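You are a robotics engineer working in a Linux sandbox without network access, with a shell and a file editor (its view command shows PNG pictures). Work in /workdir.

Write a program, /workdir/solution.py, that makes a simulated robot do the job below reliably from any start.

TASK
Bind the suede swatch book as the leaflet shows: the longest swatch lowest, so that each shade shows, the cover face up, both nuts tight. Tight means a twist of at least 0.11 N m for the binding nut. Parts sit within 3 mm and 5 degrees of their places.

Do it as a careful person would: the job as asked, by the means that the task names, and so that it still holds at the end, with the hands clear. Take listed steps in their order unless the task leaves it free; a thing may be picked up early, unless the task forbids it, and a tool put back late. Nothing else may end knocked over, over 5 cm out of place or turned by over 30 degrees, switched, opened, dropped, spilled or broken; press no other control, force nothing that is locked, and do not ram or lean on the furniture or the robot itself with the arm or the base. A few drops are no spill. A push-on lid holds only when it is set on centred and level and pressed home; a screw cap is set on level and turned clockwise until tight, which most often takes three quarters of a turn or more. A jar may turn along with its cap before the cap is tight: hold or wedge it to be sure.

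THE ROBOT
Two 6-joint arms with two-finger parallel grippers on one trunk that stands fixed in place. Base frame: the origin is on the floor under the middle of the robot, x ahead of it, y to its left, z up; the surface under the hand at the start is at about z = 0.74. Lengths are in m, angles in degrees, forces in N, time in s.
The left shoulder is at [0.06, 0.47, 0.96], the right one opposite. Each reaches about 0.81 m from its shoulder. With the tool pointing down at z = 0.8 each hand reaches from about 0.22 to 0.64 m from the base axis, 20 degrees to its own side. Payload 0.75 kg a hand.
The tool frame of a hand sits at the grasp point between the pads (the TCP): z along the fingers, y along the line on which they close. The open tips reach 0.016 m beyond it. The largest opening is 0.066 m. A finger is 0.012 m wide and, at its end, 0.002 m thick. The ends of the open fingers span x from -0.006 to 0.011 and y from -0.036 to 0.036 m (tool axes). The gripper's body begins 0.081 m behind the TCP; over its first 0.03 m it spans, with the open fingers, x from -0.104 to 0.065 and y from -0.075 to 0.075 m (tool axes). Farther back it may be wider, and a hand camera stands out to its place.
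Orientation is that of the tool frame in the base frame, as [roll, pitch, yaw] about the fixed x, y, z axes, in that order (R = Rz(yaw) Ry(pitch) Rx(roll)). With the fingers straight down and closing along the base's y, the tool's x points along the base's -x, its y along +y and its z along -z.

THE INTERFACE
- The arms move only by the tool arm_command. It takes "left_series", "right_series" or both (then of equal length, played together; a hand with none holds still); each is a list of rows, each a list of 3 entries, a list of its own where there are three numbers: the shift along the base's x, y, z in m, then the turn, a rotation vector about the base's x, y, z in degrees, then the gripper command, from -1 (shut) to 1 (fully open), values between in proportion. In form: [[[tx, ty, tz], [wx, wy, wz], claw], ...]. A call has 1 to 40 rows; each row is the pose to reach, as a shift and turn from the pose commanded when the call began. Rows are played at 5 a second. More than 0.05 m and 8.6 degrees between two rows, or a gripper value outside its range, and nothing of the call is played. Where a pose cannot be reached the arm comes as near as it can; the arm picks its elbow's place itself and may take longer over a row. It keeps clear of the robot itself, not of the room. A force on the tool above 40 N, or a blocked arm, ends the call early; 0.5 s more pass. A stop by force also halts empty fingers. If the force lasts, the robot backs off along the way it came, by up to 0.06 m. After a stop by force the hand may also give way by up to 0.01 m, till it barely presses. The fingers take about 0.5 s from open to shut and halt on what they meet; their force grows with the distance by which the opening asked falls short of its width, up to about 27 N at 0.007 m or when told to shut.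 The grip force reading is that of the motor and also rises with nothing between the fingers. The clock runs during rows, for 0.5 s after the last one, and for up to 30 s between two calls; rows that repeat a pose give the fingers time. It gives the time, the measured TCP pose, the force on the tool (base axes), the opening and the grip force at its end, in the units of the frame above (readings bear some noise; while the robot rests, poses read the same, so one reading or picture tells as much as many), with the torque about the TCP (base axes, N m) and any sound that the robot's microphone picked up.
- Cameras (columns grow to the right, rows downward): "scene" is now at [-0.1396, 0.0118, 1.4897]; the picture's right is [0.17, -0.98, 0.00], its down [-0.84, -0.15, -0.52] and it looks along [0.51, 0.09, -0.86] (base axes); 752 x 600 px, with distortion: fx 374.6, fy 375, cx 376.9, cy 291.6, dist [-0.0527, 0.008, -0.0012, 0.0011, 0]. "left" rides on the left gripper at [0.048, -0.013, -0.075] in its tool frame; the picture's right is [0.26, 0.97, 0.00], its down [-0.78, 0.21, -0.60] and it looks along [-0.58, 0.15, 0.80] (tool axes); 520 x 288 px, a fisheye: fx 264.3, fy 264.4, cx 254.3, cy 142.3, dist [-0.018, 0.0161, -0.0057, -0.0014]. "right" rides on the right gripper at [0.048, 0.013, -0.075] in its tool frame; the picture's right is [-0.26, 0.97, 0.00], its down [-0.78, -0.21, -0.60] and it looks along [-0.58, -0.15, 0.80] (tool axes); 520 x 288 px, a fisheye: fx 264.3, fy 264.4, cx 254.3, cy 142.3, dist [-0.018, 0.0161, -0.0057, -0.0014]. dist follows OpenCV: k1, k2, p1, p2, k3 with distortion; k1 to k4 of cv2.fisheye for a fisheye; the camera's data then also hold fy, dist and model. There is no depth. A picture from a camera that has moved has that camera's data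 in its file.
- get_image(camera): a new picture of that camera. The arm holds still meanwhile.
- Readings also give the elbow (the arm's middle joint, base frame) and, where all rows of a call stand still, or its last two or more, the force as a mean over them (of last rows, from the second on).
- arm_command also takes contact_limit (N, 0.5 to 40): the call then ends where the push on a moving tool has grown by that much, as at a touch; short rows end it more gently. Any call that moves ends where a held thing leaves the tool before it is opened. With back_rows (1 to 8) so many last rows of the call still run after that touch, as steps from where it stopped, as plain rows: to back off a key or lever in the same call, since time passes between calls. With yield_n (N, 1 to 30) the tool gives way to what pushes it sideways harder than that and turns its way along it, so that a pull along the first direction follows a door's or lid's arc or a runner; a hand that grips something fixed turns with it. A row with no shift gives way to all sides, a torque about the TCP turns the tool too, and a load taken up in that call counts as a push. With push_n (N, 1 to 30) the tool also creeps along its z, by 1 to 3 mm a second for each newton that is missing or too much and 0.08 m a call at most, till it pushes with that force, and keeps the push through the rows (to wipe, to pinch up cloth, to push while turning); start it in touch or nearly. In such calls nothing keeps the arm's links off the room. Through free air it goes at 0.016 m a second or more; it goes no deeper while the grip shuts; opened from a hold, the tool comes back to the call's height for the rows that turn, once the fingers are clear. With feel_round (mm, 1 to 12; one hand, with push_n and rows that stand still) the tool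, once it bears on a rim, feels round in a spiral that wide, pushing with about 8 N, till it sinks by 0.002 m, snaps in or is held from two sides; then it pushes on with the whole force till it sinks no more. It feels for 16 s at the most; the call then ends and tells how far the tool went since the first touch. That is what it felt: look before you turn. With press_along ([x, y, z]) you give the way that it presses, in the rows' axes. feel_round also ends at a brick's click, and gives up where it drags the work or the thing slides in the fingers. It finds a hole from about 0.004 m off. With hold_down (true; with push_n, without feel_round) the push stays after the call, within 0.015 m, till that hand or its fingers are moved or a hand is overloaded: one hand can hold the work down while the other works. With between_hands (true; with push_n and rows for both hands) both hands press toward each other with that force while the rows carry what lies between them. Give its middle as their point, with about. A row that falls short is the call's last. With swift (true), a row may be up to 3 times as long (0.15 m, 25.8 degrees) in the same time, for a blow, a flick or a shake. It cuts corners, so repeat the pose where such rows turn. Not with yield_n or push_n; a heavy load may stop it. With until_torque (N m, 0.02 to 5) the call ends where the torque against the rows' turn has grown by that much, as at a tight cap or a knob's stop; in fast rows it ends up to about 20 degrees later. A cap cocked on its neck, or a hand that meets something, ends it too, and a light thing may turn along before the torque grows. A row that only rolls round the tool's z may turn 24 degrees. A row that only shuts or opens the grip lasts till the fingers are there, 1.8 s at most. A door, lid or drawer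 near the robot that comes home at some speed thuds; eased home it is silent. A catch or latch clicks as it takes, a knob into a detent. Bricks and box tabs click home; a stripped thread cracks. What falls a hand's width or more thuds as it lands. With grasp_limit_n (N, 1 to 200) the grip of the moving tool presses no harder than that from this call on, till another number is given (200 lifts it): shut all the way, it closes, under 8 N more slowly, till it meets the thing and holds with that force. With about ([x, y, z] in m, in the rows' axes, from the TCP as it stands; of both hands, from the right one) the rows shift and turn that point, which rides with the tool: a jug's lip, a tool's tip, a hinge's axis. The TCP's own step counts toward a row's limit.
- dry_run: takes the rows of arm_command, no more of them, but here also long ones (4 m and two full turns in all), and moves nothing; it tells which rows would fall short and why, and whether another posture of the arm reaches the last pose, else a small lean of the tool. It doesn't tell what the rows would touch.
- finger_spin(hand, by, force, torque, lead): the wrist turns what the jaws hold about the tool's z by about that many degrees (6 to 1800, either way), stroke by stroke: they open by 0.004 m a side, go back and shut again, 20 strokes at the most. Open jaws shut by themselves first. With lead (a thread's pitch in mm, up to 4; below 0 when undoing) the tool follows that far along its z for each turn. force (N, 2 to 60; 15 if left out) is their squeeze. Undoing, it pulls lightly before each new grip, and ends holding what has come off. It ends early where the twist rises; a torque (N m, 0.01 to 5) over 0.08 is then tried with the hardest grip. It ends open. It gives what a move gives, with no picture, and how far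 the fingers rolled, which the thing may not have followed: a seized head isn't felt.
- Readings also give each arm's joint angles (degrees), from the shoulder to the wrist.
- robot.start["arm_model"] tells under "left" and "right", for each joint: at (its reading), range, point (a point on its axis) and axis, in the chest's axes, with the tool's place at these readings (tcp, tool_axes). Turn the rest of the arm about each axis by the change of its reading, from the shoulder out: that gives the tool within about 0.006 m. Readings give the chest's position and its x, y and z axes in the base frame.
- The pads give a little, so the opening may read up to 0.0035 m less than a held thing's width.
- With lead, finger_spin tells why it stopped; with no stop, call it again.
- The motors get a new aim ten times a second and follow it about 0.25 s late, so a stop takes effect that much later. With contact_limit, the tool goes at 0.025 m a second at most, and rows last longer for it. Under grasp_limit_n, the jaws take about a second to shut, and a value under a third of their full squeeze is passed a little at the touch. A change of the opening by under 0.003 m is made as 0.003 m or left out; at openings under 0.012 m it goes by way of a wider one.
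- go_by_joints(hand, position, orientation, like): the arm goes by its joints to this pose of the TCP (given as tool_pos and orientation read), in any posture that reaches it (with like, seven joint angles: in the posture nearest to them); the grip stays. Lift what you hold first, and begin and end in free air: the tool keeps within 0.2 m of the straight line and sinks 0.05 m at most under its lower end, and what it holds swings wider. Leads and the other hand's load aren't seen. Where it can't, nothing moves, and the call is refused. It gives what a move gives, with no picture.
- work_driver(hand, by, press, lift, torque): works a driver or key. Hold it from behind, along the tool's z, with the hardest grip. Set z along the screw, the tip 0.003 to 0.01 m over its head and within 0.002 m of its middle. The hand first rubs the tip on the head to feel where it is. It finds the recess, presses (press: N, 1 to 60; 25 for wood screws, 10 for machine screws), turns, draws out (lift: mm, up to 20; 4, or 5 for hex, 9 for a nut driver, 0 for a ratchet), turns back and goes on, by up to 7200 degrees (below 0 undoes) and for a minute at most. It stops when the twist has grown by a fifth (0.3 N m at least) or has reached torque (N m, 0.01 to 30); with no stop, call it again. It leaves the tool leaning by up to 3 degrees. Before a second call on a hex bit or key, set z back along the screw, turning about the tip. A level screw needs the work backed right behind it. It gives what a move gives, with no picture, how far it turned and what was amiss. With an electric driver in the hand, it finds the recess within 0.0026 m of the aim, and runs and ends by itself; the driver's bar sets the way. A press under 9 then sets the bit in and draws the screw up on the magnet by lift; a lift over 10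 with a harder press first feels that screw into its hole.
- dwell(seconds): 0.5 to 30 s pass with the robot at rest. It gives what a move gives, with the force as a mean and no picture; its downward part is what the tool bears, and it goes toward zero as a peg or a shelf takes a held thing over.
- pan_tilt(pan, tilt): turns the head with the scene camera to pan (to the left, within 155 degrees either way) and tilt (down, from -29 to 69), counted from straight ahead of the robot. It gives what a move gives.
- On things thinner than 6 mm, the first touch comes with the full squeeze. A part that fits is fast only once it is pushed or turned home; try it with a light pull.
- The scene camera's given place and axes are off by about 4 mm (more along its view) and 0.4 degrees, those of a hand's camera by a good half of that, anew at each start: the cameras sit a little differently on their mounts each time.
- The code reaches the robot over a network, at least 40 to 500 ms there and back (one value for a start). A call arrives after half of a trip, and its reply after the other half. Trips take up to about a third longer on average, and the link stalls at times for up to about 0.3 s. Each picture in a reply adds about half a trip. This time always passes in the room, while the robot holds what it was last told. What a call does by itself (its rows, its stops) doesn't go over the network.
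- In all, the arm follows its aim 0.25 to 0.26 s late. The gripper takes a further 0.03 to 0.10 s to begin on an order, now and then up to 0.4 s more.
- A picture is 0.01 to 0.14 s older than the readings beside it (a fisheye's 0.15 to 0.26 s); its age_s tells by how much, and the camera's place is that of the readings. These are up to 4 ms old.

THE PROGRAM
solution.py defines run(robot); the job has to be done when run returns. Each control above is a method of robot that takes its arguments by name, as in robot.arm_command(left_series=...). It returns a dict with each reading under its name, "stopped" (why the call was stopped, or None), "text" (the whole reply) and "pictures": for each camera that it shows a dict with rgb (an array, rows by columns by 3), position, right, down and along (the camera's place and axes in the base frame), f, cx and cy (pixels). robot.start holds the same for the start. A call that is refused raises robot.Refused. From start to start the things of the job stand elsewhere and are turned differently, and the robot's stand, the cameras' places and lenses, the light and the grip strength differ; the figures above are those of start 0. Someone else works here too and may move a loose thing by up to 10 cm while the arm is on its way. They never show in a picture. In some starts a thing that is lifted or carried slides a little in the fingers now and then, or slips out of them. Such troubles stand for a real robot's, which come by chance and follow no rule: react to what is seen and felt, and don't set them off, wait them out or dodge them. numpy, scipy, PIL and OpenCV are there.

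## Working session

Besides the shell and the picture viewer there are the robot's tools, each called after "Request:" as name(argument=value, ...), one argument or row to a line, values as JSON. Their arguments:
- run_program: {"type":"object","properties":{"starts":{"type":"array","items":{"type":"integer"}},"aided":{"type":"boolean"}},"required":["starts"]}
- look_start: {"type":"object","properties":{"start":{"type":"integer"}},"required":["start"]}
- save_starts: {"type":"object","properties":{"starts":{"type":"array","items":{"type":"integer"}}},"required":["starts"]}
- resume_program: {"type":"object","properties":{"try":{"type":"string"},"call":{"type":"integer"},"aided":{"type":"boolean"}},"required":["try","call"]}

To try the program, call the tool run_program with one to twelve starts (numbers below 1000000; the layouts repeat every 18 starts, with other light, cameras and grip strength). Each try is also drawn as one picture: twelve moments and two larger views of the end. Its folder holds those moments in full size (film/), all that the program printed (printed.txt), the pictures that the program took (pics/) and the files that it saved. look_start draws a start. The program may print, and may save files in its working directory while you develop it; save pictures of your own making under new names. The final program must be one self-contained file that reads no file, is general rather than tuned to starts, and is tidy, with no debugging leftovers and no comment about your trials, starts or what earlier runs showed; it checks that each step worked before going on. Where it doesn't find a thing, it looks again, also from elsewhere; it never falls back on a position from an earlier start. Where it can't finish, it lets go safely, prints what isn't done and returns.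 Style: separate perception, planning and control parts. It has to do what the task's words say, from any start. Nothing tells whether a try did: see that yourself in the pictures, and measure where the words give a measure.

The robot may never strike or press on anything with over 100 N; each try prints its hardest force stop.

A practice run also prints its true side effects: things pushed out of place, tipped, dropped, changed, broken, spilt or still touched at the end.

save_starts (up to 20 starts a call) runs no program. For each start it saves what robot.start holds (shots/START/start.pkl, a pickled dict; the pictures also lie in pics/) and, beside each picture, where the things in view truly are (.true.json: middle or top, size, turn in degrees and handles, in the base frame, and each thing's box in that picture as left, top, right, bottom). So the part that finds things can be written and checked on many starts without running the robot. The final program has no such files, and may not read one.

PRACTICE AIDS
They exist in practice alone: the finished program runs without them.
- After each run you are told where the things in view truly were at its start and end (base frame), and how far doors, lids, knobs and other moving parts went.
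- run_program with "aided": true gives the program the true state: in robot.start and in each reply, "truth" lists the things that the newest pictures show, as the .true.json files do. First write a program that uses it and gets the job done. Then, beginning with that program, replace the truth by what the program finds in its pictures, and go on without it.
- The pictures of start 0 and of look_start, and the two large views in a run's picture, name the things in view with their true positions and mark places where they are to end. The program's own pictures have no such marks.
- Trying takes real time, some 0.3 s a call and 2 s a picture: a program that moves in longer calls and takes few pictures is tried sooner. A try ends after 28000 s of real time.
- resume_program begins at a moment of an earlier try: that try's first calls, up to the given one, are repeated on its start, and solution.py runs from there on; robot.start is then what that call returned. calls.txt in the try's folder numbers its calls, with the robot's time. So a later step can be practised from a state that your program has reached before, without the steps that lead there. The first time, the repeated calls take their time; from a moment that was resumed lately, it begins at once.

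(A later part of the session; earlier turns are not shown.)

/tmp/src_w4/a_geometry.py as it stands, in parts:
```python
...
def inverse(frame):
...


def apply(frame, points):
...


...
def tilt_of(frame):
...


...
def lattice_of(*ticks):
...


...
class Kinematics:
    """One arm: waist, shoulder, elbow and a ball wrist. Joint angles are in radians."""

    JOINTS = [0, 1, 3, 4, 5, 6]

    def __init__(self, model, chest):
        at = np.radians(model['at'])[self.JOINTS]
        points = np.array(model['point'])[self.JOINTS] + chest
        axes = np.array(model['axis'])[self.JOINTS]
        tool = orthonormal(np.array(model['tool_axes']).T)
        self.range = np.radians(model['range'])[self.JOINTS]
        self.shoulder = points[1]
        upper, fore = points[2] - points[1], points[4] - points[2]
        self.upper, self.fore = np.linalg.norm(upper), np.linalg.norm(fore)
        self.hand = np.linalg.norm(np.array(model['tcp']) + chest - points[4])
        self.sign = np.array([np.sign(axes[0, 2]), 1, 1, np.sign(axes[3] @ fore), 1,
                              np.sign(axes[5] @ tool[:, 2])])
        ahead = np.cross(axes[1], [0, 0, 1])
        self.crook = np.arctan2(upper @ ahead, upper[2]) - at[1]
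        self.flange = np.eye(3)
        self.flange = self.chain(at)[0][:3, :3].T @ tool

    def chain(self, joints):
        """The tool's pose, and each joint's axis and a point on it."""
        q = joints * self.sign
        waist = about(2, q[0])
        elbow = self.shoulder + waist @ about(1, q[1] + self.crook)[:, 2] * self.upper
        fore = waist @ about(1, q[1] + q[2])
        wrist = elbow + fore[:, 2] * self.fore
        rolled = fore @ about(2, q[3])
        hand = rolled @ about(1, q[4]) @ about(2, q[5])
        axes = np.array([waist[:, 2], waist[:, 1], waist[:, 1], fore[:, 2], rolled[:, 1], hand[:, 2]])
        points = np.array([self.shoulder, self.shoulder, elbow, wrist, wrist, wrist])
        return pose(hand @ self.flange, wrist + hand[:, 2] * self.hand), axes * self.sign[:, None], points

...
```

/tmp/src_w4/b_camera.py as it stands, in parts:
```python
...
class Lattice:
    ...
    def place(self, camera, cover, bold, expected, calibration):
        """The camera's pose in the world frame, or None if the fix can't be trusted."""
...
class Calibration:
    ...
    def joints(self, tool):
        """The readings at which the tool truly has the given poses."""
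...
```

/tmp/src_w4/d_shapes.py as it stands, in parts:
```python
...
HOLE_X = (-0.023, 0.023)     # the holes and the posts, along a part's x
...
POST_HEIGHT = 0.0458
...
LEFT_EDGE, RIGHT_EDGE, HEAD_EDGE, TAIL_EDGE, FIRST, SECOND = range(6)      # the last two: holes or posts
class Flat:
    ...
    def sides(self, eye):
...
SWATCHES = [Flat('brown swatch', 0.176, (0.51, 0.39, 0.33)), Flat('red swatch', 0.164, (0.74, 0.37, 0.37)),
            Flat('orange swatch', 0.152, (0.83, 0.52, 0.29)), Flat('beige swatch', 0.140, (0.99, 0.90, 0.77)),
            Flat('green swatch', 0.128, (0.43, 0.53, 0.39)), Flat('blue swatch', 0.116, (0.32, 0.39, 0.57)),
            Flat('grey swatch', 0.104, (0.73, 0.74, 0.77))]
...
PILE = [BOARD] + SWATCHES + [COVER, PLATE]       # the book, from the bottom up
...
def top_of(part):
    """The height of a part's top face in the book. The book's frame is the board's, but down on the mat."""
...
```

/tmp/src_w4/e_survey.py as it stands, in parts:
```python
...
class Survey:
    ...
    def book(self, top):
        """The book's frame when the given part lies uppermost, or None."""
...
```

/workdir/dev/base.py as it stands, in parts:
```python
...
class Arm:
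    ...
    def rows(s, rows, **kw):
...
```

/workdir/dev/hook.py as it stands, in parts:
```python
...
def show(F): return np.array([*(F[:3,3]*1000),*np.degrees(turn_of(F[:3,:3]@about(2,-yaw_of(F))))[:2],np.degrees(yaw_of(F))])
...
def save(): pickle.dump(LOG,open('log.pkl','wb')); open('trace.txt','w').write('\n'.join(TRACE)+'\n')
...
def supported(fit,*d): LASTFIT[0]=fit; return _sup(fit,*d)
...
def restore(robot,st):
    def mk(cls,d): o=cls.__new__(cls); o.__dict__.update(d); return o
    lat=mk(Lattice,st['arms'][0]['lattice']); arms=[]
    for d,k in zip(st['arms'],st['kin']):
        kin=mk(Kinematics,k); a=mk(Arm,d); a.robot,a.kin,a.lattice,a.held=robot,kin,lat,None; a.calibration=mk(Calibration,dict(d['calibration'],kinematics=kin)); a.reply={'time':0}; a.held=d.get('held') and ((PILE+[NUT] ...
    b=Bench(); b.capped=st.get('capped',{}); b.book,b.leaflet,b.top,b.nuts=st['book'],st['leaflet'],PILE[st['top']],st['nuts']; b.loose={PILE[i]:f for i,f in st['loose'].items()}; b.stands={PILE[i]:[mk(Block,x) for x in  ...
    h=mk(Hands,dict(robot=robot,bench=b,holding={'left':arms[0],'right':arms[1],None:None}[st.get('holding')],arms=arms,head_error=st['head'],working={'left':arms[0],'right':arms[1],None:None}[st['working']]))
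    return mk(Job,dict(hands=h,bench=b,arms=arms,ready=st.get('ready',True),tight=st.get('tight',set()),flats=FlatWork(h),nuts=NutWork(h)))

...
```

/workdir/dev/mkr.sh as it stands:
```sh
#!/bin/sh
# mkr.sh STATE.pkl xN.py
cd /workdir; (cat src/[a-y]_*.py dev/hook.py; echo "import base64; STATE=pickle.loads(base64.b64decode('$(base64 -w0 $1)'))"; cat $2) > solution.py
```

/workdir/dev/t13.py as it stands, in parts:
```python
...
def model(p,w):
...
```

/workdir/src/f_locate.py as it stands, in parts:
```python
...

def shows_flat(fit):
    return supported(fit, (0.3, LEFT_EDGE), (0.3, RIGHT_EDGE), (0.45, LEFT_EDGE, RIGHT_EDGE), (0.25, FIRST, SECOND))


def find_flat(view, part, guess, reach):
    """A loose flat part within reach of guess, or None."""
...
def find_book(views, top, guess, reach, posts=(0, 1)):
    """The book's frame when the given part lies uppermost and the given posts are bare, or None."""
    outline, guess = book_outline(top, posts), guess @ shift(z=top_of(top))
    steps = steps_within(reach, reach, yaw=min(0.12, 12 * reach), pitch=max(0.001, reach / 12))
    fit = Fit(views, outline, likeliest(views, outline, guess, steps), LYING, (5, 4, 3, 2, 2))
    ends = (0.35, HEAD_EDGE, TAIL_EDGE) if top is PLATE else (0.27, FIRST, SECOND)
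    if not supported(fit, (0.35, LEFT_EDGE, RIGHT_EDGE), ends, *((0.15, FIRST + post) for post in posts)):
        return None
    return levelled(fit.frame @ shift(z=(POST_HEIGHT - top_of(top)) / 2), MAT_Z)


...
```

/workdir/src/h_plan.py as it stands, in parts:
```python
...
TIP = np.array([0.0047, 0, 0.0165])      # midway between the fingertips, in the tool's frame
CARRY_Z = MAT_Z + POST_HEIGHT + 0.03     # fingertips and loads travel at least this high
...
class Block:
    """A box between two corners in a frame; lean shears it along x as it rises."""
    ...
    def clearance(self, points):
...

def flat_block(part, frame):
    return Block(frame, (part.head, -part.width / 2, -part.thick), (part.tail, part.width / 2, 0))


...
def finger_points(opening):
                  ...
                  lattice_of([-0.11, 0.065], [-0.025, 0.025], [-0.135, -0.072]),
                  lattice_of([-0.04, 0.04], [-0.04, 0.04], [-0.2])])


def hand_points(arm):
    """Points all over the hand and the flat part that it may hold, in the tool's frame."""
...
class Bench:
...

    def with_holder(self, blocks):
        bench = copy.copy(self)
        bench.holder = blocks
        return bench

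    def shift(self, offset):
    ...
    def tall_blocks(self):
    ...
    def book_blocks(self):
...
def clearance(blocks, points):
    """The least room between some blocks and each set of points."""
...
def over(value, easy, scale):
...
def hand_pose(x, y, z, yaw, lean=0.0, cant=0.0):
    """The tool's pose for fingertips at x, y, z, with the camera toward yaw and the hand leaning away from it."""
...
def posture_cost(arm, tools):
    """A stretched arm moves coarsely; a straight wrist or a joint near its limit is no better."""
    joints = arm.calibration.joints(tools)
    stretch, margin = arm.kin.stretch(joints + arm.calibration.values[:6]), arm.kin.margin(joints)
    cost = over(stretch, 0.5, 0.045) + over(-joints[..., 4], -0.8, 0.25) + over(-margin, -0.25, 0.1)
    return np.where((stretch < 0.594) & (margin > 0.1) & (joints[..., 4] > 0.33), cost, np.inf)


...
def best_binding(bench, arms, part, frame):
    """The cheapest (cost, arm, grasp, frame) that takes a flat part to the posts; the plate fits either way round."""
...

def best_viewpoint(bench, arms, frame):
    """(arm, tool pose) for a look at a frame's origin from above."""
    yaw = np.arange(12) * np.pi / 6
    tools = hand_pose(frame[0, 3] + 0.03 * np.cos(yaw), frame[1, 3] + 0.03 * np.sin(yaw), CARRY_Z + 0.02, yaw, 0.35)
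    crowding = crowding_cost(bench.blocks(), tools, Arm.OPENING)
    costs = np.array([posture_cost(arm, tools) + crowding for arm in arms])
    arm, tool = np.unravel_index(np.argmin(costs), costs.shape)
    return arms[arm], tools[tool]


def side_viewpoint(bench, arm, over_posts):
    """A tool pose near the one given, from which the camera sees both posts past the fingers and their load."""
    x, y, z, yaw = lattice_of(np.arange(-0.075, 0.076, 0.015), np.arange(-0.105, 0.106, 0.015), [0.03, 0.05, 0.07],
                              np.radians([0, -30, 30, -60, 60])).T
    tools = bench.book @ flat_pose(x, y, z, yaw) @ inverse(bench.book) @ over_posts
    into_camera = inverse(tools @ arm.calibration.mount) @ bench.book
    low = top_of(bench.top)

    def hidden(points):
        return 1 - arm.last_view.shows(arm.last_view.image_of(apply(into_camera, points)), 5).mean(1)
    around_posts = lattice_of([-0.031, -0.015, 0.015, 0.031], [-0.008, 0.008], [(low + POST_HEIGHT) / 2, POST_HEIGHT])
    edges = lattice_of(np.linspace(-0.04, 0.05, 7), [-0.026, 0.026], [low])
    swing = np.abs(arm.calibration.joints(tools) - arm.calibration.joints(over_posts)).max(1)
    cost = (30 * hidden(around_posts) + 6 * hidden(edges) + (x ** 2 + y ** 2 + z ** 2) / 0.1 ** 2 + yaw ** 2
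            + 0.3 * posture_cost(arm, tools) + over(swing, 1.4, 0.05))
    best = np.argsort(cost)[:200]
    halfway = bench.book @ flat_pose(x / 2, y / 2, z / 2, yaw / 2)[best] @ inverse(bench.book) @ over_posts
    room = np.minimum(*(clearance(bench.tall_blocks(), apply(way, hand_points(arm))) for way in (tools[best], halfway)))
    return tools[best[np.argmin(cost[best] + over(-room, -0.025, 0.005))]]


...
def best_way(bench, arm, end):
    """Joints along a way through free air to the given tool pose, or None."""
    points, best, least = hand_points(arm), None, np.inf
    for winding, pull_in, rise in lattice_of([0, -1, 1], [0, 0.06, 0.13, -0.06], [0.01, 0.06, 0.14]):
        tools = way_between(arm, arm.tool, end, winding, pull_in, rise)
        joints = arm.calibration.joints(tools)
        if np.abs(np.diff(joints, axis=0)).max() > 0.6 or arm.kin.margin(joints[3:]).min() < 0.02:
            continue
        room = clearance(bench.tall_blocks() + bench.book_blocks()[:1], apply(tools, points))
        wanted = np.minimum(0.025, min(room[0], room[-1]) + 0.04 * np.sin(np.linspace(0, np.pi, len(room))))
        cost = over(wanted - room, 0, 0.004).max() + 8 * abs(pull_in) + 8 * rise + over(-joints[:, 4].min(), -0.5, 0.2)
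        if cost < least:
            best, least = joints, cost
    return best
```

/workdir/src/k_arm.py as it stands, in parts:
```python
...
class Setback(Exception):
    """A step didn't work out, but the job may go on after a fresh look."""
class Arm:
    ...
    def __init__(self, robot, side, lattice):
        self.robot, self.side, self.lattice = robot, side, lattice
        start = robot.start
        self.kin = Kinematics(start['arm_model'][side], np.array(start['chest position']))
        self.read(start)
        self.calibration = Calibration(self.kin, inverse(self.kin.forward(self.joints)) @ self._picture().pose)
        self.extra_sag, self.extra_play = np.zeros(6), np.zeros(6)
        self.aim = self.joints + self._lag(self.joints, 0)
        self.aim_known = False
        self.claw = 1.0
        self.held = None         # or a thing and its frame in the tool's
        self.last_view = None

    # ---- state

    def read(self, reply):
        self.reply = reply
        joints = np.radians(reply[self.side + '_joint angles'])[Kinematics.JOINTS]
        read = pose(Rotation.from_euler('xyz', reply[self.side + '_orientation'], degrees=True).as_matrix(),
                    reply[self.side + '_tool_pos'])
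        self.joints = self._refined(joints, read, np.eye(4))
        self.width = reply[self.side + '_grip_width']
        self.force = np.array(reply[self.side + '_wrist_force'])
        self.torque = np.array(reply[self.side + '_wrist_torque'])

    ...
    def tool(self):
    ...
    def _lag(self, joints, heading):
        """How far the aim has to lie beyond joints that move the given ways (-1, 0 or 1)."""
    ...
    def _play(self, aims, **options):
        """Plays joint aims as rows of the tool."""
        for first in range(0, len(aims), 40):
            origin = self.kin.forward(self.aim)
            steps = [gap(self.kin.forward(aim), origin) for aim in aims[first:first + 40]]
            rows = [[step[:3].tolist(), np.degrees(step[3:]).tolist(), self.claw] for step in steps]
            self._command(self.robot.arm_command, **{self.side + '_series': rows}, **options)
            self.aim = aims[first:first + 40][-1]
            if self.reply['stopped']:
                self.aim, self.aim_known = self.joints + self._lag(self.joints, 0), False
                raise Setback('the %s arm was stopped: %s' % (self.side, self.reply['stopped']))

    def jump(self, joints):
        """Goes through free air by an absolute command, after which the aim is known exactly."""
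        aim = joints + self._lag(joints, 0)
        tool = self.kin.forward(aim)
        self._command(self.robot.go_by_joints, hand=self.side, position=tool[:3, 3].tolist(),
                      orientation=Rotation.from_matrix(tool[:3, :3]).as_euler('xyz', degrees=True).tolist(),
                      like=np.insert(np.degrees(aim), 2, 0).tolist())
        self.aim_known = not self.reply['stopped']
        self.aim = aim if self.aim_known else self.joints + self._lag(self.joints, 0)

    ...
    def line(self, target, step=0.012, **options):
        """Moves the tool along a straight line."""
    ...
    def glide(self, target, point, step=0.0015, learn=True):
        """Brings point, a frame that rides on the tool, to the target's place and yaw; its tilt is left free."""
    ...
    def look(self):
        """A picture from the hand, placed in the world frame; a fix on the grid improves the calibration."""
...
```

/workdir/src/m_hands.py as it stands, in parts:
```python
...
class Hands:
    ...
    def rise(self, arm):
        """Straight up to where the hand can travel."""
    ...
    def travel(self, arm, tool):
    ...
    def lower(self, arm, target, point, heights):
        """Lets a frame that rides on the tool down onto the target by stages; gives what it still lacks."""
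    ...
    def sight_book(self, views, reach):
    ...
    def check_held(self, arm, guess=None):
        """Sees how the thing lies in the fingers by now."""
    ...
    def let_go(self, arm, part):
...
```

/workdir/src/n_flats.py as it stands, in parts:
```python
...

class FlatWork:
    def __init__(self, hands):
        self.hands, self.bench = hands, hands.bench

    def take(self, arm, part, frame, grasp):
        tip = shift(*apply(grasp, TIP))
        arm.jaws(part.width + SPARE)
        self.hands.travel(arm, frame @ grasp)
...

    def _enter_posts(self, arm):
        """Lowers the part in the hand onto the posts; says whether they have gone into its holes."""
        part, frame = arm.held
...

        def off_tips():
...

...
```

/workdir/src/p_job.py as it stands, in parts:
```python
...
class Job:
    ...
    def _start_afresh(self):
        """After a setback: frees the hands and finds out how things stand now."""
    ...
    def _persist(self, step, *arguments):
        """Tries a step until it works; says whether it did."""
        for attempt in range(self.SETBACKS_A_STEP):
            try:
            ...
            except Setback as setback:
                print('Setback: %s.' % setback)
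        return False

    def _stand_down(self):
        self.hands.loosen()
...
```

```bash
cd /workdir; python - <<'EOF'
import pickle,numpy as np
s=pickle.load(open('/workdir/runs/038_start6/af910.pkl','rb'))
for k in s['kin']: print(k['sign'])
EOF
grep -n "sign\b" src/*.py | grep -v "np.sign(arm" | cut -c1-170; grep -c "_wrench" runs/037_start3/trace.txt; sed -n 130,262p src/b_camera.py
```

```text
[-1.  1.  1. -1.  1. -1.]
[1. 1. 1. 1. 1. 1.]
src/a_geometry.py:111:        self.sign = np.array([np.sign(axes[0, 2]), 1, 1, np.sign(axes[3] @ fore), 1,
src/a_geometry.py:112:                              np.sign(axes[5] @ tool[:, 2])])
src/a_geometry.py:120:        q = joints * self.sign
src/a_geometry.py:129:        return pose(hand @ self.flange, wrist + hand[:, 2] * self.hand), axes * self.sign[:, None], points
src/a_geometry.py:149:        return self.sign * np.stack([waist, upper - self.crook, bend + self.crook,
4
    phases = np.stack([near @ (wave * (axis == a)) for a in (0, 1)], 1)
    merit = np.abs(phases).min(1)
    prior = np.diag(1 / np.array([0.05, 0.05] + ([0.008] + [0.06] * 3 if loose else [0.002] + [0.012] * 3)) ** 2)
    best, best_share = None, 0.35
    for _ in range(4):
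        seed = np.argmax(merit)
        if merit[seed] < 8 or best_share > 0.7:
            break
        merit[np.linalg.norm(seeds - seeds[seed], axis=1) < 2.5 * GRID] = 0
        camera = shift(*(-np.angle(phases[seed]) / (2 * np.pi) * GRID)) @ start
        used, spread = near[seed], np.full(len(pixels), GRID / 7)
        for step in range(14):
            way = rays @ camera[:3, :3].T
            down, height = np.maximum(-way[:, 2:], 0.1), camera[2, 3] - MAT_Z
            slope = way[every, axis] / down[:, 0]
            place = camera[axis, 3] + height * slope
            miss = place - np.round(place / GRID) * GRID
            lever = np.eye(3)[axis] + np.eye(3)[2] * slope[:, None]
            scale = view.focal[0] / np.linalg.norm(height * lever / down, axis=1)
            jacobian = np.concatenate([lever, np.cross(way, height * lever / down)], 1)
            if step >= 2:
                spread = 3 * np.sqrt(((jacobian @ cover) * jacobian).sum(1))
                used = used | (spread < GRID / 7)
            weight = used * trust / (1 + (miss * scale / (0.5 + spread * scale)) ** 2) ** 2
            weighted = jacobian * (weight * (scale / 0.4) ** 2)[:, None]
            cover = np.linalg.inv(weighted.T @ jacobian + prior)
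            camera = nudged(camera, -cover @ (weighted.T @ miss + prior @ gap(camera, start)))
        agree = (weight > 0) & (np.abs(miss * scale) < 0.6)
        share = agree.sum() / max(1, (trust > 0).sum())
        if share > best_share and min((agree & (axis == a)).sum() for a in (0, 1)) > 80:
            number = np.round(place / GRID).astype(int) % 5
            groups = [[strength[agree & (axis == a) & (number == n)] for n in range(5)] for a in (0, 1)]
            bold = np.array([[np.median(g) if len(g) > 8 else 0 for g in row] for row in groups])
            best, best_share = (camera, cover, bold), share
    return best


class Lattice:
    """Settles the whole squares that a grid fix leaves open, for both arms alike."""

    def __init__(self):
        self.bold = None

    def place(self, camera, cover, bold, expected, calibration):
        """The camera's pose in the world frame, or None if the fix can't be trusted."""
        back = inverse(calibration.mount)
        miss = (camera @ back - expected @ back)[:2, 3]
        squares = np.round(miss / GRID)
        ranked = np.sort(bold, 1)
        clear = bool((ranked[:, 0] > 0).all() and (ranked[:, -1] > 1.2 * ranked[:, -2]).all())
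        if self.bold is None and clear:
            self.bold = bold.argmax(1) - squares
        if clear:
            phase = bold.argmax(1) - self.bold
            squares = phase + 5 * np.round((miss / GRID - phase) / 5)
        camera = shift(*(-squares * GRID)) @ camera
        off = gap(camera @ back, expected @ back)
        if len(calibration.fixes) < 3:
            return camera if clear else None
        near = np.abs(off[:3]).max() < (0.008 if clear else 0.004) and np.linalg.norm(off[3:]) < 0.035
        return camera if near else None


class Calibration:
    """What lies between one arm's readings and the truth, learnt from fixes on the grid.

    Its values: six joint offsets, the camera's shift and turn on its mount, and the shift
    and yaw of the robot in the world frame.
    """

    SPREAD = np.array([0.02, 0.02, 0.03, 0.06, 0.06, 0.1] + [0.0025] * 3 + [0.006] * 3 + [0.02] * 3 + [0.03])
    NOISE = np.array([0.0006] * 3 + [0.002] * 3)

    def __init__(self, kinematics, mount):
        self.kinematics, self.read_mount = kinematics, mount
        self.mean, self.spread = np.zeros(16), self.SPREAD.copy()
        self.values = np.zeros(16)
        self.fixes = []
        self.local = np.eye(4)

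    @property
    def mount(self):
        return nudged(self.read_mount, self.values[6:12])

    @property
    def stand(self):
        return flat_pose(*self.values[12:])

    def _camera(self, joints):
        return self.stand @ self.kinematics.forward(joints + self.values[:6]) @ self.mount

    def tool(self, joints):
        return self.local @ self.stand @ self.kinematics.forward(joints + self.values[:6])

    def camera(self, joints):
        return self.local @ self._camera(joints)

    def jacobian(self, joints, point):
        """How a frame that rides on the tool moves in the world frame with each joint."""
        true = joints + self.values[:6]
        slopes = self.kinematics.jacobian(true, (self.kinematics.forward(true) @ point)[:3, 3])
        return np.kron(np.eye(2), (self.local @ self.stand)[:3, :3]) @ slopes

    def joints(self, tool):
        """The readings at which the tool truly has the given poses."""
        joints = self.kinematics.solve(inverse(self.local @ self.stand) @ tool) - self.values[:6]
        return wrap(joints)

    def add(self, joints, camera, cover):
        information = np.linalg.inv(cover + np.diag(self.NOISE ** 2))
        self.fixes = [fix for fix in self.fixes if np.abs(fix[0] - joints).max() > 0.06][-40:]
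        self.fixes.append((joints, camera, information))
        for _ in range(3 if len(self.fixes) < 6 else 1):
            normal = np.diag(1 / self.spread ** 2)
            pull = (self.mean - self.values) / self.spread ** 2
            stand, mount = self.stand, self.mount
            for at, seen, weight in self.fixes:
                tool = self.kinematics.forward(at + self.values[:6])
                model = stand @ tool @ mount
                jacobian = np.zeros((6, 16))
                jacobian[:, :6] = np.kron(np.eye(2), stand[:3, :3]) @ self.kinematics.jacobian(
                    at + self.values[:6], (tool @ mount)[:3, 3])
                jacobian[:, 6:12] = np.kron(np.eye(2), (stand @ tool)[:3, :3])
                jacobian[:3, 12:15] = np.eye(3)
                jacobian[:, 15] = *np.cross([0, 0, 1], model[:3, 3] - stand[:3, 3]), 0, 0, 1
                miss = gap(seen, model)
                weight = weight / (1 + miss @ weight @ miss / 100)
                normal += jacobian.T @ weight @ jacobian
                pull += jacobian.T @ weight @ miss
            self.values = self.values + np.linalg.solve(normal, pull)
        model = self._camera(joints)
        noise = np.diag(self.NOISE ** 2)
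        self.local = nudged(model, noise @ information @ gap(camera, model)) @ inverse(model)
```

```bash
cd /workdir; python - <<'EOF'
import re
def sub(path,a,b,n=1):
    s=open(path).read(); assert s.count(a)>=1,(path,a); open(path,'w').write(s.replace(a,b) if n==0 else s.replace(a,b,n))
g='src/a_geometry.py'
sub(g,'''    """One arm: waist, shoulder, elbow and a ball wrist. Joint angles are in radians."""
''','''    """One arm: waist, shoulder, elbow and a ball wrist.

    Joint angles are in radians. On either arm, the last one falls as a hand that points down turns clockwise.
    """
''')
sub(g,'''        at = np.radians(model['at'])[self.JOINTS]
        points''','''        points''')
sub(g,'''        self.range = np.radians''','''        self.mirror = np.array([1, 1, 1, 1, 1, -np.sign(axes[5] @ tool[:, 2])])
        at = self.from_readings(model['at'])
        self.range = np.radians''')
sub(g,'''np.sign(axes[3] @ fore), 1,
                              np.sign(axes[5] @ tool[:, 2])])''','''np.sign(axes[3] @ fore), 1, -1])''')
sub(g,'''    def chain(self, joints):''','''    def from_readings(self, readings):
        return np.radians(readings)[self.JOINTS] * self.mirror

    def to_readings(self, joints):
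        return np.insert(np.degrees(joints * self.mirror), 2, 0).tolist()

    def chain(self, joints):''')
k='src/k_arm.py'
sub(k,"np.radians(reply[self.side + '_joint angles'])[Kinematics.JOINTS]","self.kin.from_readings(reply[self.side + '_joint angles'])")
sub(k,"like=np.insert(np.degrees(aim), 2, 0).tolist())","like=self.kin.to_readings(aim))")
sub(k,'''            if self.reply['stopped']:
                self.aim, self.aim_known = self.joints + self._lag(self.joints, 0), False
                raise Setback('the %s arm was stopped: %s' % (self.side, self.reply['stopped']))''',
'''            trouble = self.reply['stopped'] or next((key for key in self.reply if 'out of reach' in key), None)
            if trouble:
                self.aim, self.aim_known = self.joints + self._lag(self.joints, 0), False
                raise Setback('the %s arm did not finish its move: %s' % (self.side, trouble))''')
sub(k,'''        self.last_view = None
''','''        self.last_view = None
        self.shunned = []        # postures in which something went wrong
''')
h='src/h_plan.py'
sub(h,'''def flat_block(part, frame):''','''ROBOT = Block(np.eye(4), (-1, -1, 0), (0.21, 1, 0.84))       # the arms keep their hands out of this


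def flat_block(part, frame):''')
sub(h,'''                  lattice_of([-0.04, 0.04], [-0.04, 0.04], [-0.2])])
''','''                  lattice_of([-0.04, 0.04], [-0.04, 0.04], [-0.2])])
EXTREMES = np.array([[0, -0.035, 0.016], [0, 0.035, 0.016], [-0.11, 0, -0.072], [0.065, 0, -0.072],
                     [0, -0.08, -0.075], [0, 0.08, -0.075]])
''')
sub(h,'''    return np.where((stretch < 0.594) & (margin > 0.1) & (joints[..., 4] > 0.33), cost, np.inf)''',
'''    room = ROBOT.clearance(apply(tools, EXTREMES)).min(-1)
    cost += over(-room, -0.02, 0.01) + sum(8 * np.exp(-((joints - bad) ** 2).sum(-1) / 0.3 ** 2) for bad in arm.shunned)
    return np.where((stretch < 0.594) & (margin > 0.1) & (joints[..., 4] > 0.33) & (room > 0), cost, np.inf)''')
sub(h,'''A stretched arm moves coarsely; a straight wrist or a joint near its limit is no better.''','''A stretched arm moves coarsely; a straight wrist, a joint near its limit or a hand near the robot is no better.''')
sub(h,'''        room = clearance(bench.tall_blocks() + bench.book_blocks()[:1], apply(tools, points))
''','''        room = np.minimum(clearance(bench.tall_blocks() + bench.book_blocks()[:1], apply(tools, points)),
                          ROBOT.clearance(apply(tools, EXTREMES)).min(-1))
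''')
f='src/f_locate.py'
sub(f,'''def shows_flat(fit):
    return supported(fit, (0.3, LEFT_EDGE), (0.3, RIGHT_EDGE), (0.45, LEFT_EDGE, RIGHT_EDGE), (0.25, FIRST, SECOND))
''','''def shows_flat(fit):
    """Both long edges have to show, and the holes or an end."""
    return (supported(fit, (0.3, LEFT_EDGE), (0.3, RIGHT_EDGE), (0.45, LEFT_EDGE, RIGHT_EDGE))
            and (supported(fit, (0.25, FIRST, SECOND)) or supported(fit, (0.6, HEAD_EDGE, TAIL_EDGE))))
''')
sub(f,'''    if not supported(fit, (0.35, LEFT_EDGE, RIGHT_EDGE), ends, *((0.15, FIRST + post) for post in posts)):
        return None''','''    if not (supported(fit, (0.35, LEFT_EDGE, RIGHT_EDGE), ends, *((0.15, FIRST + post) for post in posts))
            or supported(fit, (0.5, FIRST), (0.5, SECOND))):
        return None''')
sub('src/p_job.py','''                print('Setback: %s.' % setback)
''','''                print('Setback: %s.' % setback)
                if self.hands.working:
                    self.hands.working.shunned.append(self.hands.working.joints)
''')
sub('src/p_job.py','''        """Tries a step until it works; says whether it did."""
''','''        """Tries a step until it works, shunning the postures in which it went wrong; says whether it did."""
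        for arm in self.arms:
            arm.shunned = []
''')
sub('dev/hook.py',"kin=mk(Kinematics,k); a=mk(Arm,d);","kin=mk(Kinematics,dict({'mirror':np.ones(6)},**k)); a=mk(Arm,dict({'shunned':[]},**d));")
EOF
grep -n "t=282\|t=288" runs/038_start5/trace.txt; grep -n "=====\|#####" runs/038_start5/trace.txt | cut -c1-40 | head; awk '$2>236 && $2<243' runs/038_start5/calls.txt; ls runs/038_start5/*.pkl
```

```text
80:put_on_posts left t=282 stretch 0.381
82:_enter_posts left t=288 stretch 0.537
1:===== _get_ready t=4.6
7:===== _place_board t=63.3
17:##### afresh t=86.6 back 353 80 763 y
33:===== _bindbrown t=150.7
53:===== _bindred t=210.9
66:##### afresh t=239.3 back 326 39 763 
137:##### afresh t=394.0 back 327 36 763
183:===== _bindorange t=515.1
216:===== _bindbeige t=580.8
247:##### afresh t=644.5 back 334 31 763
108 237.1 s arm_command
109 239.3 s arm_command
110 240.4 s arm_command
111 241.7 s arm_command
runs/038_start5/af239.pkl
runs/038_start5/af394.pkl
runs/038_start5/af644.pkl
runs/038_start5/af690.pkl
runs/038_start5/af737.pkl
runs/038_start5/af785.pkl
runs/038_start5/af833.pkl
runs/038_start5/af86.pkl
runs/038_start5/log.pkl
runs/038_start5/st_bindbeige.pkl
runs/038_start5/st_bindbrown.pkl
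runs/038_start5/st_bindorange.pkl
runs/038_start5/st_bindred.pkl
runs/038_start5/st_place_board.pkl
```

```bash
cd /workdir; cat > dev/x15.py <<'EOF'
def run(robot):
    job=restore(robot,STATE); b,H=job.bench,job.hands
    for a in job.arms: a.read(robot.start)
    job._start_afresh(); part=SWATCHES[1]
    cost,arm,grasp,frame=best_binding(b,job.arms,part,b.loose[part]); job.flats.take(arm,part,frame,grasp)
    holes=lattice_of(HOLE_X,[0],[-part.thick]); rng=np.random.default_rng(1)
    def offs(): return (apply(inverse(b.book)@arm.tool@arm.held[1],holes)-lattice_of(HOLE_X,[0],[POST_HEIGHT]))*1000
    def say(tag):
        t={x['name']:x for x in arm.reply['truth']}; o=offs(); r=t[part.name]
        return '%s(%.1f %.1f/%.1f z%.1f F%.0f T%d,%d)'%(tag,o[:,0].mean(),*o[:,1],o[:,2].max(),arm.force[2],r['centre'][2]*1000-787.5,r.get('tilt',0))
    def wiggle(amp): arm._play([arm.aim+[0,0,0,0,0,np.radians(a)] for a in (amp,amp,-amp,-amp,amp,amp,-amp,-amp,0,0)])
    try:
      for k in range(22):
        over=b.book@shift(z=POST_HEIGHT+part.thick)@inverse(arm.held[1])
        H.travel(arm,side_viewpoint(b,arm,over)); old=b.book; H.sight_book([arm.look()],0.012); line=['moved %s'%show(inverse(old)@b.book)[[0,1,5]]]
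        tips=b.book@shift(z=POST_HEIGHT+part.thick); arm.line(shift(z=0.02)@tips@inverse(arm.held[1]),0.008); frame=H.check_held(arm)
        if tilt_of(arm.tool@frame)>np.radians(2): arm.line(shift(z=0.02)@tips@inverse(frame),0.005)
        H.lower(arm,tips,frame,(0.011,0.006,0.003)); line.append(say('at'))
        for depth,ok in ((0.005,-2.5),(0.013,-9.5)):
            arm.glide(shift(z=-depth)@tips,frame,learn=False); line.append(say('go'))
            for amp in (2,3):
                if offs()[:,2].max()>ok: wiggle(amp); line.append(say('wig'))
            if offs()[:,2].max()>ok: break
        print(*line)
        arm.glide(shift(z=0.012)@tips,frame,0.002,learn=False)
    except Setback as e: print(e)
    save()
EOF
dev/mkr.sh runs/038_start5/af239.pkl dev/x15.py
```

```text
(no output)
```

Request:
resume_program(
  try="038_start5",
  call=109,
  aided=true,
)

```text
start 5: the program ran to its end; ended at 842 s after 303 calls; force stops 0; side effects: sb red is still touched; picture: runs/045_start5/film.png
truly, at the start (base frame, m): back board middle [0.355, 0.082, 0.763], turned -57.0 degrees; brown swatch middle [0.451, -0.132, 0.758], turned -88.0 degrees; red swatch middle [0.382, 0.383, 0.758], turned -119.0 degrees; orange swatch middle [0.301, -0.137, 0.758], turned -88.0 degrees; beige swatch middle [0.513, 0.31, 0.758], turned -119.0 degrees; green swatch middle [0.317, 0.42, 0.758], turned -119.0 degrees; blue swatch middle [0.526, -0.129, 0.758], turned -88.0 degrees; grey swatch middle [0.448, 0.347, 0.758], turned -119.0 degrees; front cover middle [0.376, -0.135, 0.758], turned -88.0 degrees; binding plate middle [0.541, 0.065, 0.757], turned -85.0 degrees; binding nut middle [0.345, 0.205, 0.746], turned 68.0 degrees;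 binding nut middle [0.478, 0.029, 0.746], turned -33.0 degrees; swatch rack middle [0.413, -0.133, 0.748], turned -88.0 degrees; plate rest middle [0.541, 0.065, 0.747], turned -85.0 degrees; swatch rack middle [0.415, 0.365, 0.748], turned -119.0 degrees
truly, at the end (base frame, m): back board middle [0.349, 0.033, 0.763], turned -139.0 degrees; brown swatch middle [0.35, 0.034, 0.748], turned -139.0 degrees; red swatch middle [0.356, 0.039, 0.798], turned -139.0 degrees; orange swatch middle [0.301, -0.137, 0.758], turned -88.0 degrees; beige swatch middle [0.513, 0.31, 0.758], turned -119.0 degrees; green swatch middle [0.317, 0.42, 0.758], turned -119.0 degrees; blue swatch middle [0.526, -0.129, 0.758], turned -88.0 degrees; grey swatch middle [0.448, 0.347, 0.758], turned -119.0 degrees; front cover middle [0.376, -0.135, 0.758], turned -88.0 degrees; binding plate middle [0.541, 0.065, 0.757], turned -85.0 degrees; binding nut middle [0.345, 0.205, 0.746], turned 68.0 degrees; binding nut middle [0.478, 0.029, 0.746], turned -33.0 degrees; plate rest middle [0.541, 0.065, 0.747], turned -85.0 degrees; swatch rack middle [0.413, -0.133, 0.748], turned -88.0 degrees; swatch book leaflet middle [0.672, 0.102, 0.885], turned -88.0 degrees; swatch rack middle [0.415, 0.365, 0.748], turned -119.0 degrees
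.5 -0.1] at(-0.4 1.0/1.1 z3.5 F2 T5,1) go(-0.1 1.4/1.5 z-0.9 F6 T0,1) wig(0.2 1.5/1.2 z-0.8 F7 T0,1) wig(0.5 2.1/1.7 z-1.8 F3 T-1,1)
moved [0.2 2.3 0.5] at(0.6 -0.5/-0.5 z3.8 F2 T3,2) go(0.2 -0.8/-0.8 z-5.9 F1 T-5,2) go(0.4 -0.2/-0.1 z-7.5 F9 T-6,1) wig(-0.2 1.5/1.1 z-12.6 F2 T-12,2)
moved [-0.8  2.4 -0.2] at(-0.2 0.6/0.6 z2.7 F3 T3,1) go(0.7 -0.4/-0.3 z-4.6 F2 T-3,1) go(1.1 0.4/0.4 z-9.1 F7 T-6,2) wig(0.1 0.3/0.1 z-15.1 F2 T-10,4)
moved [-0.6  0.8 -0.5] at(-0.1 -0.3/-0.1 z3.5 F2 T4,1) go(-0.1 0.3/0.4 z-1.7 F5 T0,1) wig(0.6 -0.4/-0.8 z-6.2 F2 T-4,1) go(0.1 -0.3/-0.3 z-12.8 F2 T-11,1)
moved [-0.5  0.8 -0.3] at(0.4 -0.4/-0.3 z3.4 F-1 T4,1) go(0.5 -0.3/-0.1 z-4.9 F2 T-3,1) go(0.1 0.2/0.2 z-12.4 F1 T-11,1)
moved [-0.1  0.8 -0.1] at(-0.3 0.3/0.4 z3.4 F3 T4,0) go(-0.2 0.9/1.0 z-0.5 F6 T0,0) wig(0.3 1.3/1.1 z-2.4 F3 T-1,0) wig(-0.4 0.5/0.4 z-5.8 F1 T-4,0) go(-0.8 2.6/2.6 z-7.9 F6 T-6,1) wig(-0.1 2.6/2.3 z-7.9 F6 T-6,1) wig(-0.1 1.3/0.9 z-12.9 F3 T-12,0)
moved [-1.3  2.0 -0.6] at(-0.3 0.7/0.9 z3.8 F2 T3,1) go(-0.1 1.5/1.7 z0.1 F6 T0,1) wig(0.5 0.2/-0.0 z-4.0 F1 T-4,1) go(-0.2 1.0/0.9 z-7.5 F7 T-6,0) wig(0.2 2.2/1.9 z-7.8 F6 T-7,0) wig(0.1 -0.1/-0.3 z-14.1 F1 T-13,1)
moved [-0.9  1.2 -0.6] at(-0.2 1.6/1.7 z4.4 F2 T5,0) go(-0.3 0.8/0.8 z-1.0 F7 T0,1) wig(0.1 -0.4/-0.8 z-5.6 F2 T-4,1) go(0.1 0.1/-0.1 z-8.1 F8 T-6,1) wig(-0.2 -0.8/-0.9 z-15.2 F2 T-14,2)
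moved [-0.6 -0.2  0.2] at(0.2 -1.2/-1.2 z2.6 F1 T1,2) go(0.1 0.0/-0.1 z-0.9 F6 T0,0) wig(-0.2 -0.3/-0.8 z-6.3 F2 T-4,1) go(-0.0 0.3/0.2 z-12.5 F2 T-11,1)
moved [-0.8  1.6 -0.3] at(0.2 1.3/1.2 z4.8 F2 T6,2) go(-0.3 0.0/0.0 z-4.5 F2 T-3,2) go(-0.1 0.9/1.0 z-7.3 F8 T-6,1) wig(0.5 -1.2/-1.4 z-15.1 F2 T-14,1)
moved [-0.2 -0.5 -0.6] at(-0.0 -1.5/-1.5 z3.1 F2 T2,2) go(-0.5 -1.5/-1.4 z-4.6 F1 T-5,2) go(-0.3 0.1/0.2 z-7.6 F6 T-6,1) wig(0.3 -0.1/-0.2 z-12.8 F1 T-11,1)
moved [-0.5  1.7 -0.2] at(0.2 0.7/0.8 z3.6 F2 T5,1) go(-0.3 -0.6/-0.6 z-4.3 F2 T-2,1) go(-0.5 1.1/1.2 z-7.5 F8 T-6,1) wig(0.3 0.1/-0.3 z-13.1 F1 T-12,1)
moved [-0.2  0.4 -0.1] at(-0.3 0.1/0.1 z3.5 F2 T2,2) go(-0.2 1.3/1.2 z-0.1 F5 T0,1) wig(0.2 1.7/1.4 z-0.4 F4 T0,0) wig(-0.0 1.2/0.7 z-1.3 F4 T0,0)
moved [-0.5  1.5  1.1] at(0.1 -0.1/-0.1 z3.0 F2 T4,1) go(0.1 -0.7/-0.8 z-4.1 F2 T-2,1) go(0.3 -0.3/-0.2 z-8.2 F7 T-6,1) wig(0.5 -0.3/-0.6 z-13.9 F2 T-12,1)
moved [-0.6  0.2 -0.2] at(-0.4 0.0/0.2 z4.7 F2 T4,2) go(-0.5 0.8/0.9 z-0.6 F6 T0,1) wig(0.3 0.5/0.1 z-1.6 F6 T0,1) wig(-0.2 -1.8/-1.9 z-7.1 F2 T-5,1) go(-0.7 -0.3/-0.3 z-8.0 F8 T-6,1) wig(0.0 1.0/0.7 z-9.7 F4 T-11,4)
```

```bash
cd /workdir/dev; cat > t40.py <<'EOF'
from lib import *
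for d in sorted(glob.glob('/workdir/runs/038*/log.pkl')):
    L=pickle.load(open(d,'rb')); T={e[2]['n']:(e[3],e[1]) for e in L if e[0]=='view'}; rows=[]
    for e in L:
        if e[0]=='find' and e[1]=='find_held' and e[4] is not None:
            F=inverse(e[4])@T[e[2]][0]; rows.append([apply(F,TIP)[1]*1000,np.degrees(F[0,1]),np.degrees(F[2,1])*np.sign(F[1,1])])
    r=np.array(rows); print(d[14:24],len(r),'rms',np.sqrt((r**2).mean(0)),'max',np.abs(r).max(0))
EOF
python t40.py
```

```text
038_start0 33 rms [ 0.20  0.68  0.66] max [ 0.52  1.94  2.76]
038_start1 6 rms [ 0.20  0.48  0.59] max [ 0.35  0.54  1.14]
038_start2 24 rms [ 0.50  0.52  1.83] max [ 0.86  1.45  6.46]
038_start4 6 rms [ 0.32  0.80  0.54] max [ 0.48  1.08  1.23]
038_start5 31 rms [ 0.42  0.59  2.06] max [  1.35   1.20  10.50]
038_start6 37 rms [ 0.22  0.23  2.17] max [ 0.47  0.54  7.88]
```

```bash
cd /workdir; cat > dev/ed.py <<'EOF'
def sub(path,a,b,n=1):
    path='/workdir/'+path; s=open(path).read(); assert s.count(a)>=1,(path,a); open(path,'w').write(s.replace(a,b) if n==0 else s.replace(a,b,n))
def between(path,a,b,new):
    path='/workdir/'+path; s=open(path).read(); i=s.index(a); j=s.index(b,i) if b else len(s); open(path,'w').write(s[:i]+new+s[j:])
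EOF
cd dev; python - <<'EOF'
from ed import *
sub('src/k_arm.py','''    @property
    def twist(self):''','''    def wiggle(self, angle):
        """Rolls the hand to and fro."""
        self._play([self.aim + [0, 0, 0, 0, 0, way * angle] for way in (1, 1, -1, -1, 1, 1, -1, -1, 0, 0)])

    @property
    def twist(self):''')
between('src/n_flats.py','    def _enter_posts(',None,'''    def _off_tips(self, arm):
        """Where the lower rims of the held part's holes are, as seen from the posts' tips."""
        part, frame = arm.held
        holes = apply(inverse(self.bench.book) @ arm.tool @ frame, lattice_of(HOLE_X, [0], [-part.thick]))
        return holes - lattice_of(HOLE_X, [0], [POST_HEIGHT])

    def _work_down(self, arm, depth):
        """Takes the held part so far down the posts, wiggling it where it catches; says whether it got there."""
        def lacking():
            return self._off_tips(arm)[:, 2] + depth
        part, frame = arm.held
        arm.glide(self.bench.book @ shift(z=POST_HEIGHT + part.thick - depth), frame, 0.002, learn=False)
        for angle in (2, 3):
            if lacking().mean() > 0.002:
                arm.wiggle(np.radians(angle))
        self.hands.check_held(arm)
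        return lacking().mean() < 0.003 and lacking().max() < max(0.003, depth / 3)

    def _enter_posts(self, arm):
        """Lowers the part in the hand onto the posts; says whether they have gone into its holes."""
        part, frame = arm.held
        tips = self.bench.book @ shift(z=POST_HEIGHT + part.thick)
        arm.line(shift(z=0.02) @ tips @ inverse(frame), 0.008)
        frame = self.hands.check_held(arm)
        for attempt in range(5):
            if attempt or tilt_of(arm.tool @ frame) > np.radians(2):
                arm.line(shift(z=0.02) @ tips @ inverse(frame), 0.005)
            self.hands.lower(arm, tips, frame, (0.011, 0.006, 0.003))
            if np.linalg.norm(self._off_tips(arm)[:, :2], axis=1).max() < 0.001 + 0.0001 * attempt:
                break
        return self._work_down(arm, 0.0055)

    def put_on_posts(self, arm):
        bench, (part, _) = self.bench, arm.held
        for _ in range(4):
            over_posts = bench.book @ shift(z=POST_HEIGHT + part.thick) @ inverse(arm.held[1])
            self.hands.travel(arm, side_viewpoint(bench, arm, over_posts))
            self.hands.sight_book([arm.look()], 0.012)
            if self._enter_posts(arm):
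                break
        else:
            raise Setback('the %s does not go onto the posts' % part.name)
        fingertips = apply(inverse(arm.held[1]), finger_points(arm.width))[:, 2].min()
        depth = POST_HEIGHT - top_of(part) + part.thick + min(0.0, fingertips + part.thick) - 0.0005
        for stage in [PAST_THREADS] * (depth > PAST_THREADS + 0.004) + [depth]:
            if not any(self._work_down(arm, stage) for _ in range(3)):
                raise Setback('the %s sticks on the posts' % part.name)
        self.hands.let_go(arm, part)
        bench.loose[part] = bench.book @ shift(z=top_of(part))
        self.hands.rise(arm)
        view = arm.look()
        book = find_book([view], part, bench.book, 0.008)
        if book is None or not lies_in_book([view], part, book):
            raise Setback('the %s is not seen in the book' % part.name)
        bench.add_to_book(part, book)
''')
sub('src/n_flats.py','''class FlatWork:''','''PAST_THREADS = 0.0135        # so far below the posts' tips, a part can no longer catch where their threads end


class FlatWork:''')
sub('src/h_plan.py','''    def with_holder(self, blocks):''','''    def add_to_book(self, part, book):
        self.top, self.book = part, book
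        self.loose.pop(part, None)

    def with_holder(self, blocks):''')
sub('src/h_plan.py','''    @property
    def bare_posts(self):''','''    @property
    def unbound(self):
        """The flat parts that are still to go into the book, in their order."""
        return PILE[PILE.index(self.top) + 1:]

    @property
    def bare_posts(self):''')
between('src/h_plan.py','def best_viewpoint(','def side_viewpoint(','''def best_viewpoints(bench, arms, place):
    """An arm, and two poses of it for looks down at a place from unlike sides."""
    yaw, lean = lattice_of(np.arange(12) * np.pi / 6, [0.35, 0.0]).T
    ahead = 0.06 - 0.085 * lean
    tools = hand_pose(place[0] - 0.06 * np.cos(yaw) + 2 * ahead * np.cos(yaw), place[1] - 0.06 * np.sin(yaw) + 2 * ahead * np.sin(yaw),
                      CARRY_Z + 0.02, yaw, lean)
    return tools


''')
EOF
sed -n 1,75p ../src/b_camera.py
```

```text
# ======================================================================================
# Perception: cameras, the mat's grid, and where the hands truly are
# ======================================================================================

class View:
    """A picture with its lens and its camera's pose (x right, y down, z along the view)."""

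    def __init__(self, picture):
        self.rgb = picture['rgb']
        self.focal = np.array([picture['f'], picture.get('fy', picture['f'])])
        self.centre = np.array([picture['cx'], picture['cy']])
        self.dist = np.asarray(picture['dist'], float)
        self.fisheye = picture['model'] == 'fisheye'
        axes = orthonormal(np.stack([picture['right'], picture['down'], picture['along']], 1))
        self.pose = pose(axes, picture['position'])
        self.smooth = cv2.GaussianBlur(self.rgb.astype(np.float32), (0, 0), 0.6)
        self.hidden = np.zeros(self.rgb.shape[:2], np.uint8)     # by the fingers or by what they hold
        self.fingers = self.hidden.copy()                        # by the fingers alone
        self.fixed = False

    def _bend(self, angle):
        k, s = self.dist, angle * angle
        return angle * (1 + s * (k[0] + s * (k[1] + s * (k[2] + s * k[3]))))

    def _distort(self, flat):
        k, x, y = self.dist, flat[..., 0], flat[..., 1]
        s = np.minimum(x * x + y * y, 3.0)
        g = 1 + s * (k[0] + s * (k[1] + s * k[4]))
        return np.stack([x * g + 2 * k[2] * x * y + k[3] * (s + 2 * x * x),
                         y * g + k[2] * (s + 2 * y * y) + 2 * k[3] * x * y], -1)

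    def image_of(self, local):
        """Pixels of points that are given in the camera's frame."""
        if self.fisheye:
            radius = np.hypot(local[..., 0], local[..., 1]) + 1e-12
            angle = np.minimum(np.arctan2(radius, local[..., 2]), 1.45)
            flat = local[..., :2] * (self._bend(angle) / radius)[..., None]
        else:
            flat = self._distort(local[..., :2] / np.maximum(local[..., 2:], 1e-3))
        return flat * self.focal + self.centre

    def pixels(self, points):
        return self.image_of((np.asarray(points, float) - self.pose[:3, 3]) @ self.pose[:3, :3])

    def rays(self, pixels):
        """Unit directions of pixels in the camera's frame."""
        seen = (np.asarray(pixels, float) - self.centre) / self.focal
        if self.fisheye:
            bent = np.hypot(seen[..., 0], seen[..., 1]) + 1e-12
            angle = bent.copy()
            for _ in range(6):
                angle += bent - self._bend(angle)
            return np.concatenate([seen * (np.sin(angle) / bent)[..., None], np.cos(angle)[..., None]], -1)
        flat = seen.copy()
        for _ in range(10):
            flat += seen - self._distort(flat)
        rays = np.concatenate([flat, np.ones(flat.shape[:-1] + (1,))], -1)
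        return rays / np.linalg.norm(rays, axis=-1, keepdims=True)

    def on_level(self, pixels, z):
        rays = self.rays(pixels) @ self.pose[:3, :3].T
        return self.pose[:3, 3] + rays * ((z - self.pose[2, 3]) / np.minimum(rays[..., 2:], -1e-3))

    def sample(self, pixels, image=None):
        image = self.smooth if image is None else image
        where = np.asarray(pixels, np.float32).reshape(-1, 2)
        count = len(where)
        where = np.concatenate([where, np.zeros((-count % 256 + 256, 2), np.float32)]).reshape(-1, 256, 2)
        values = cv2.remap(image, where, None, cv2.INTER_LINEAR, borderMode=cv2.BORDER_REPLICATE)
        return values.reshape((-1,) + image.shape[2:])[:count].reshape(np.shape(pixels)[:-1] + image.shape[2:])

    def shows(self, pixels, border=2):
        """Which pixels lie in the picture and clear of what is known to be in the way."""
```

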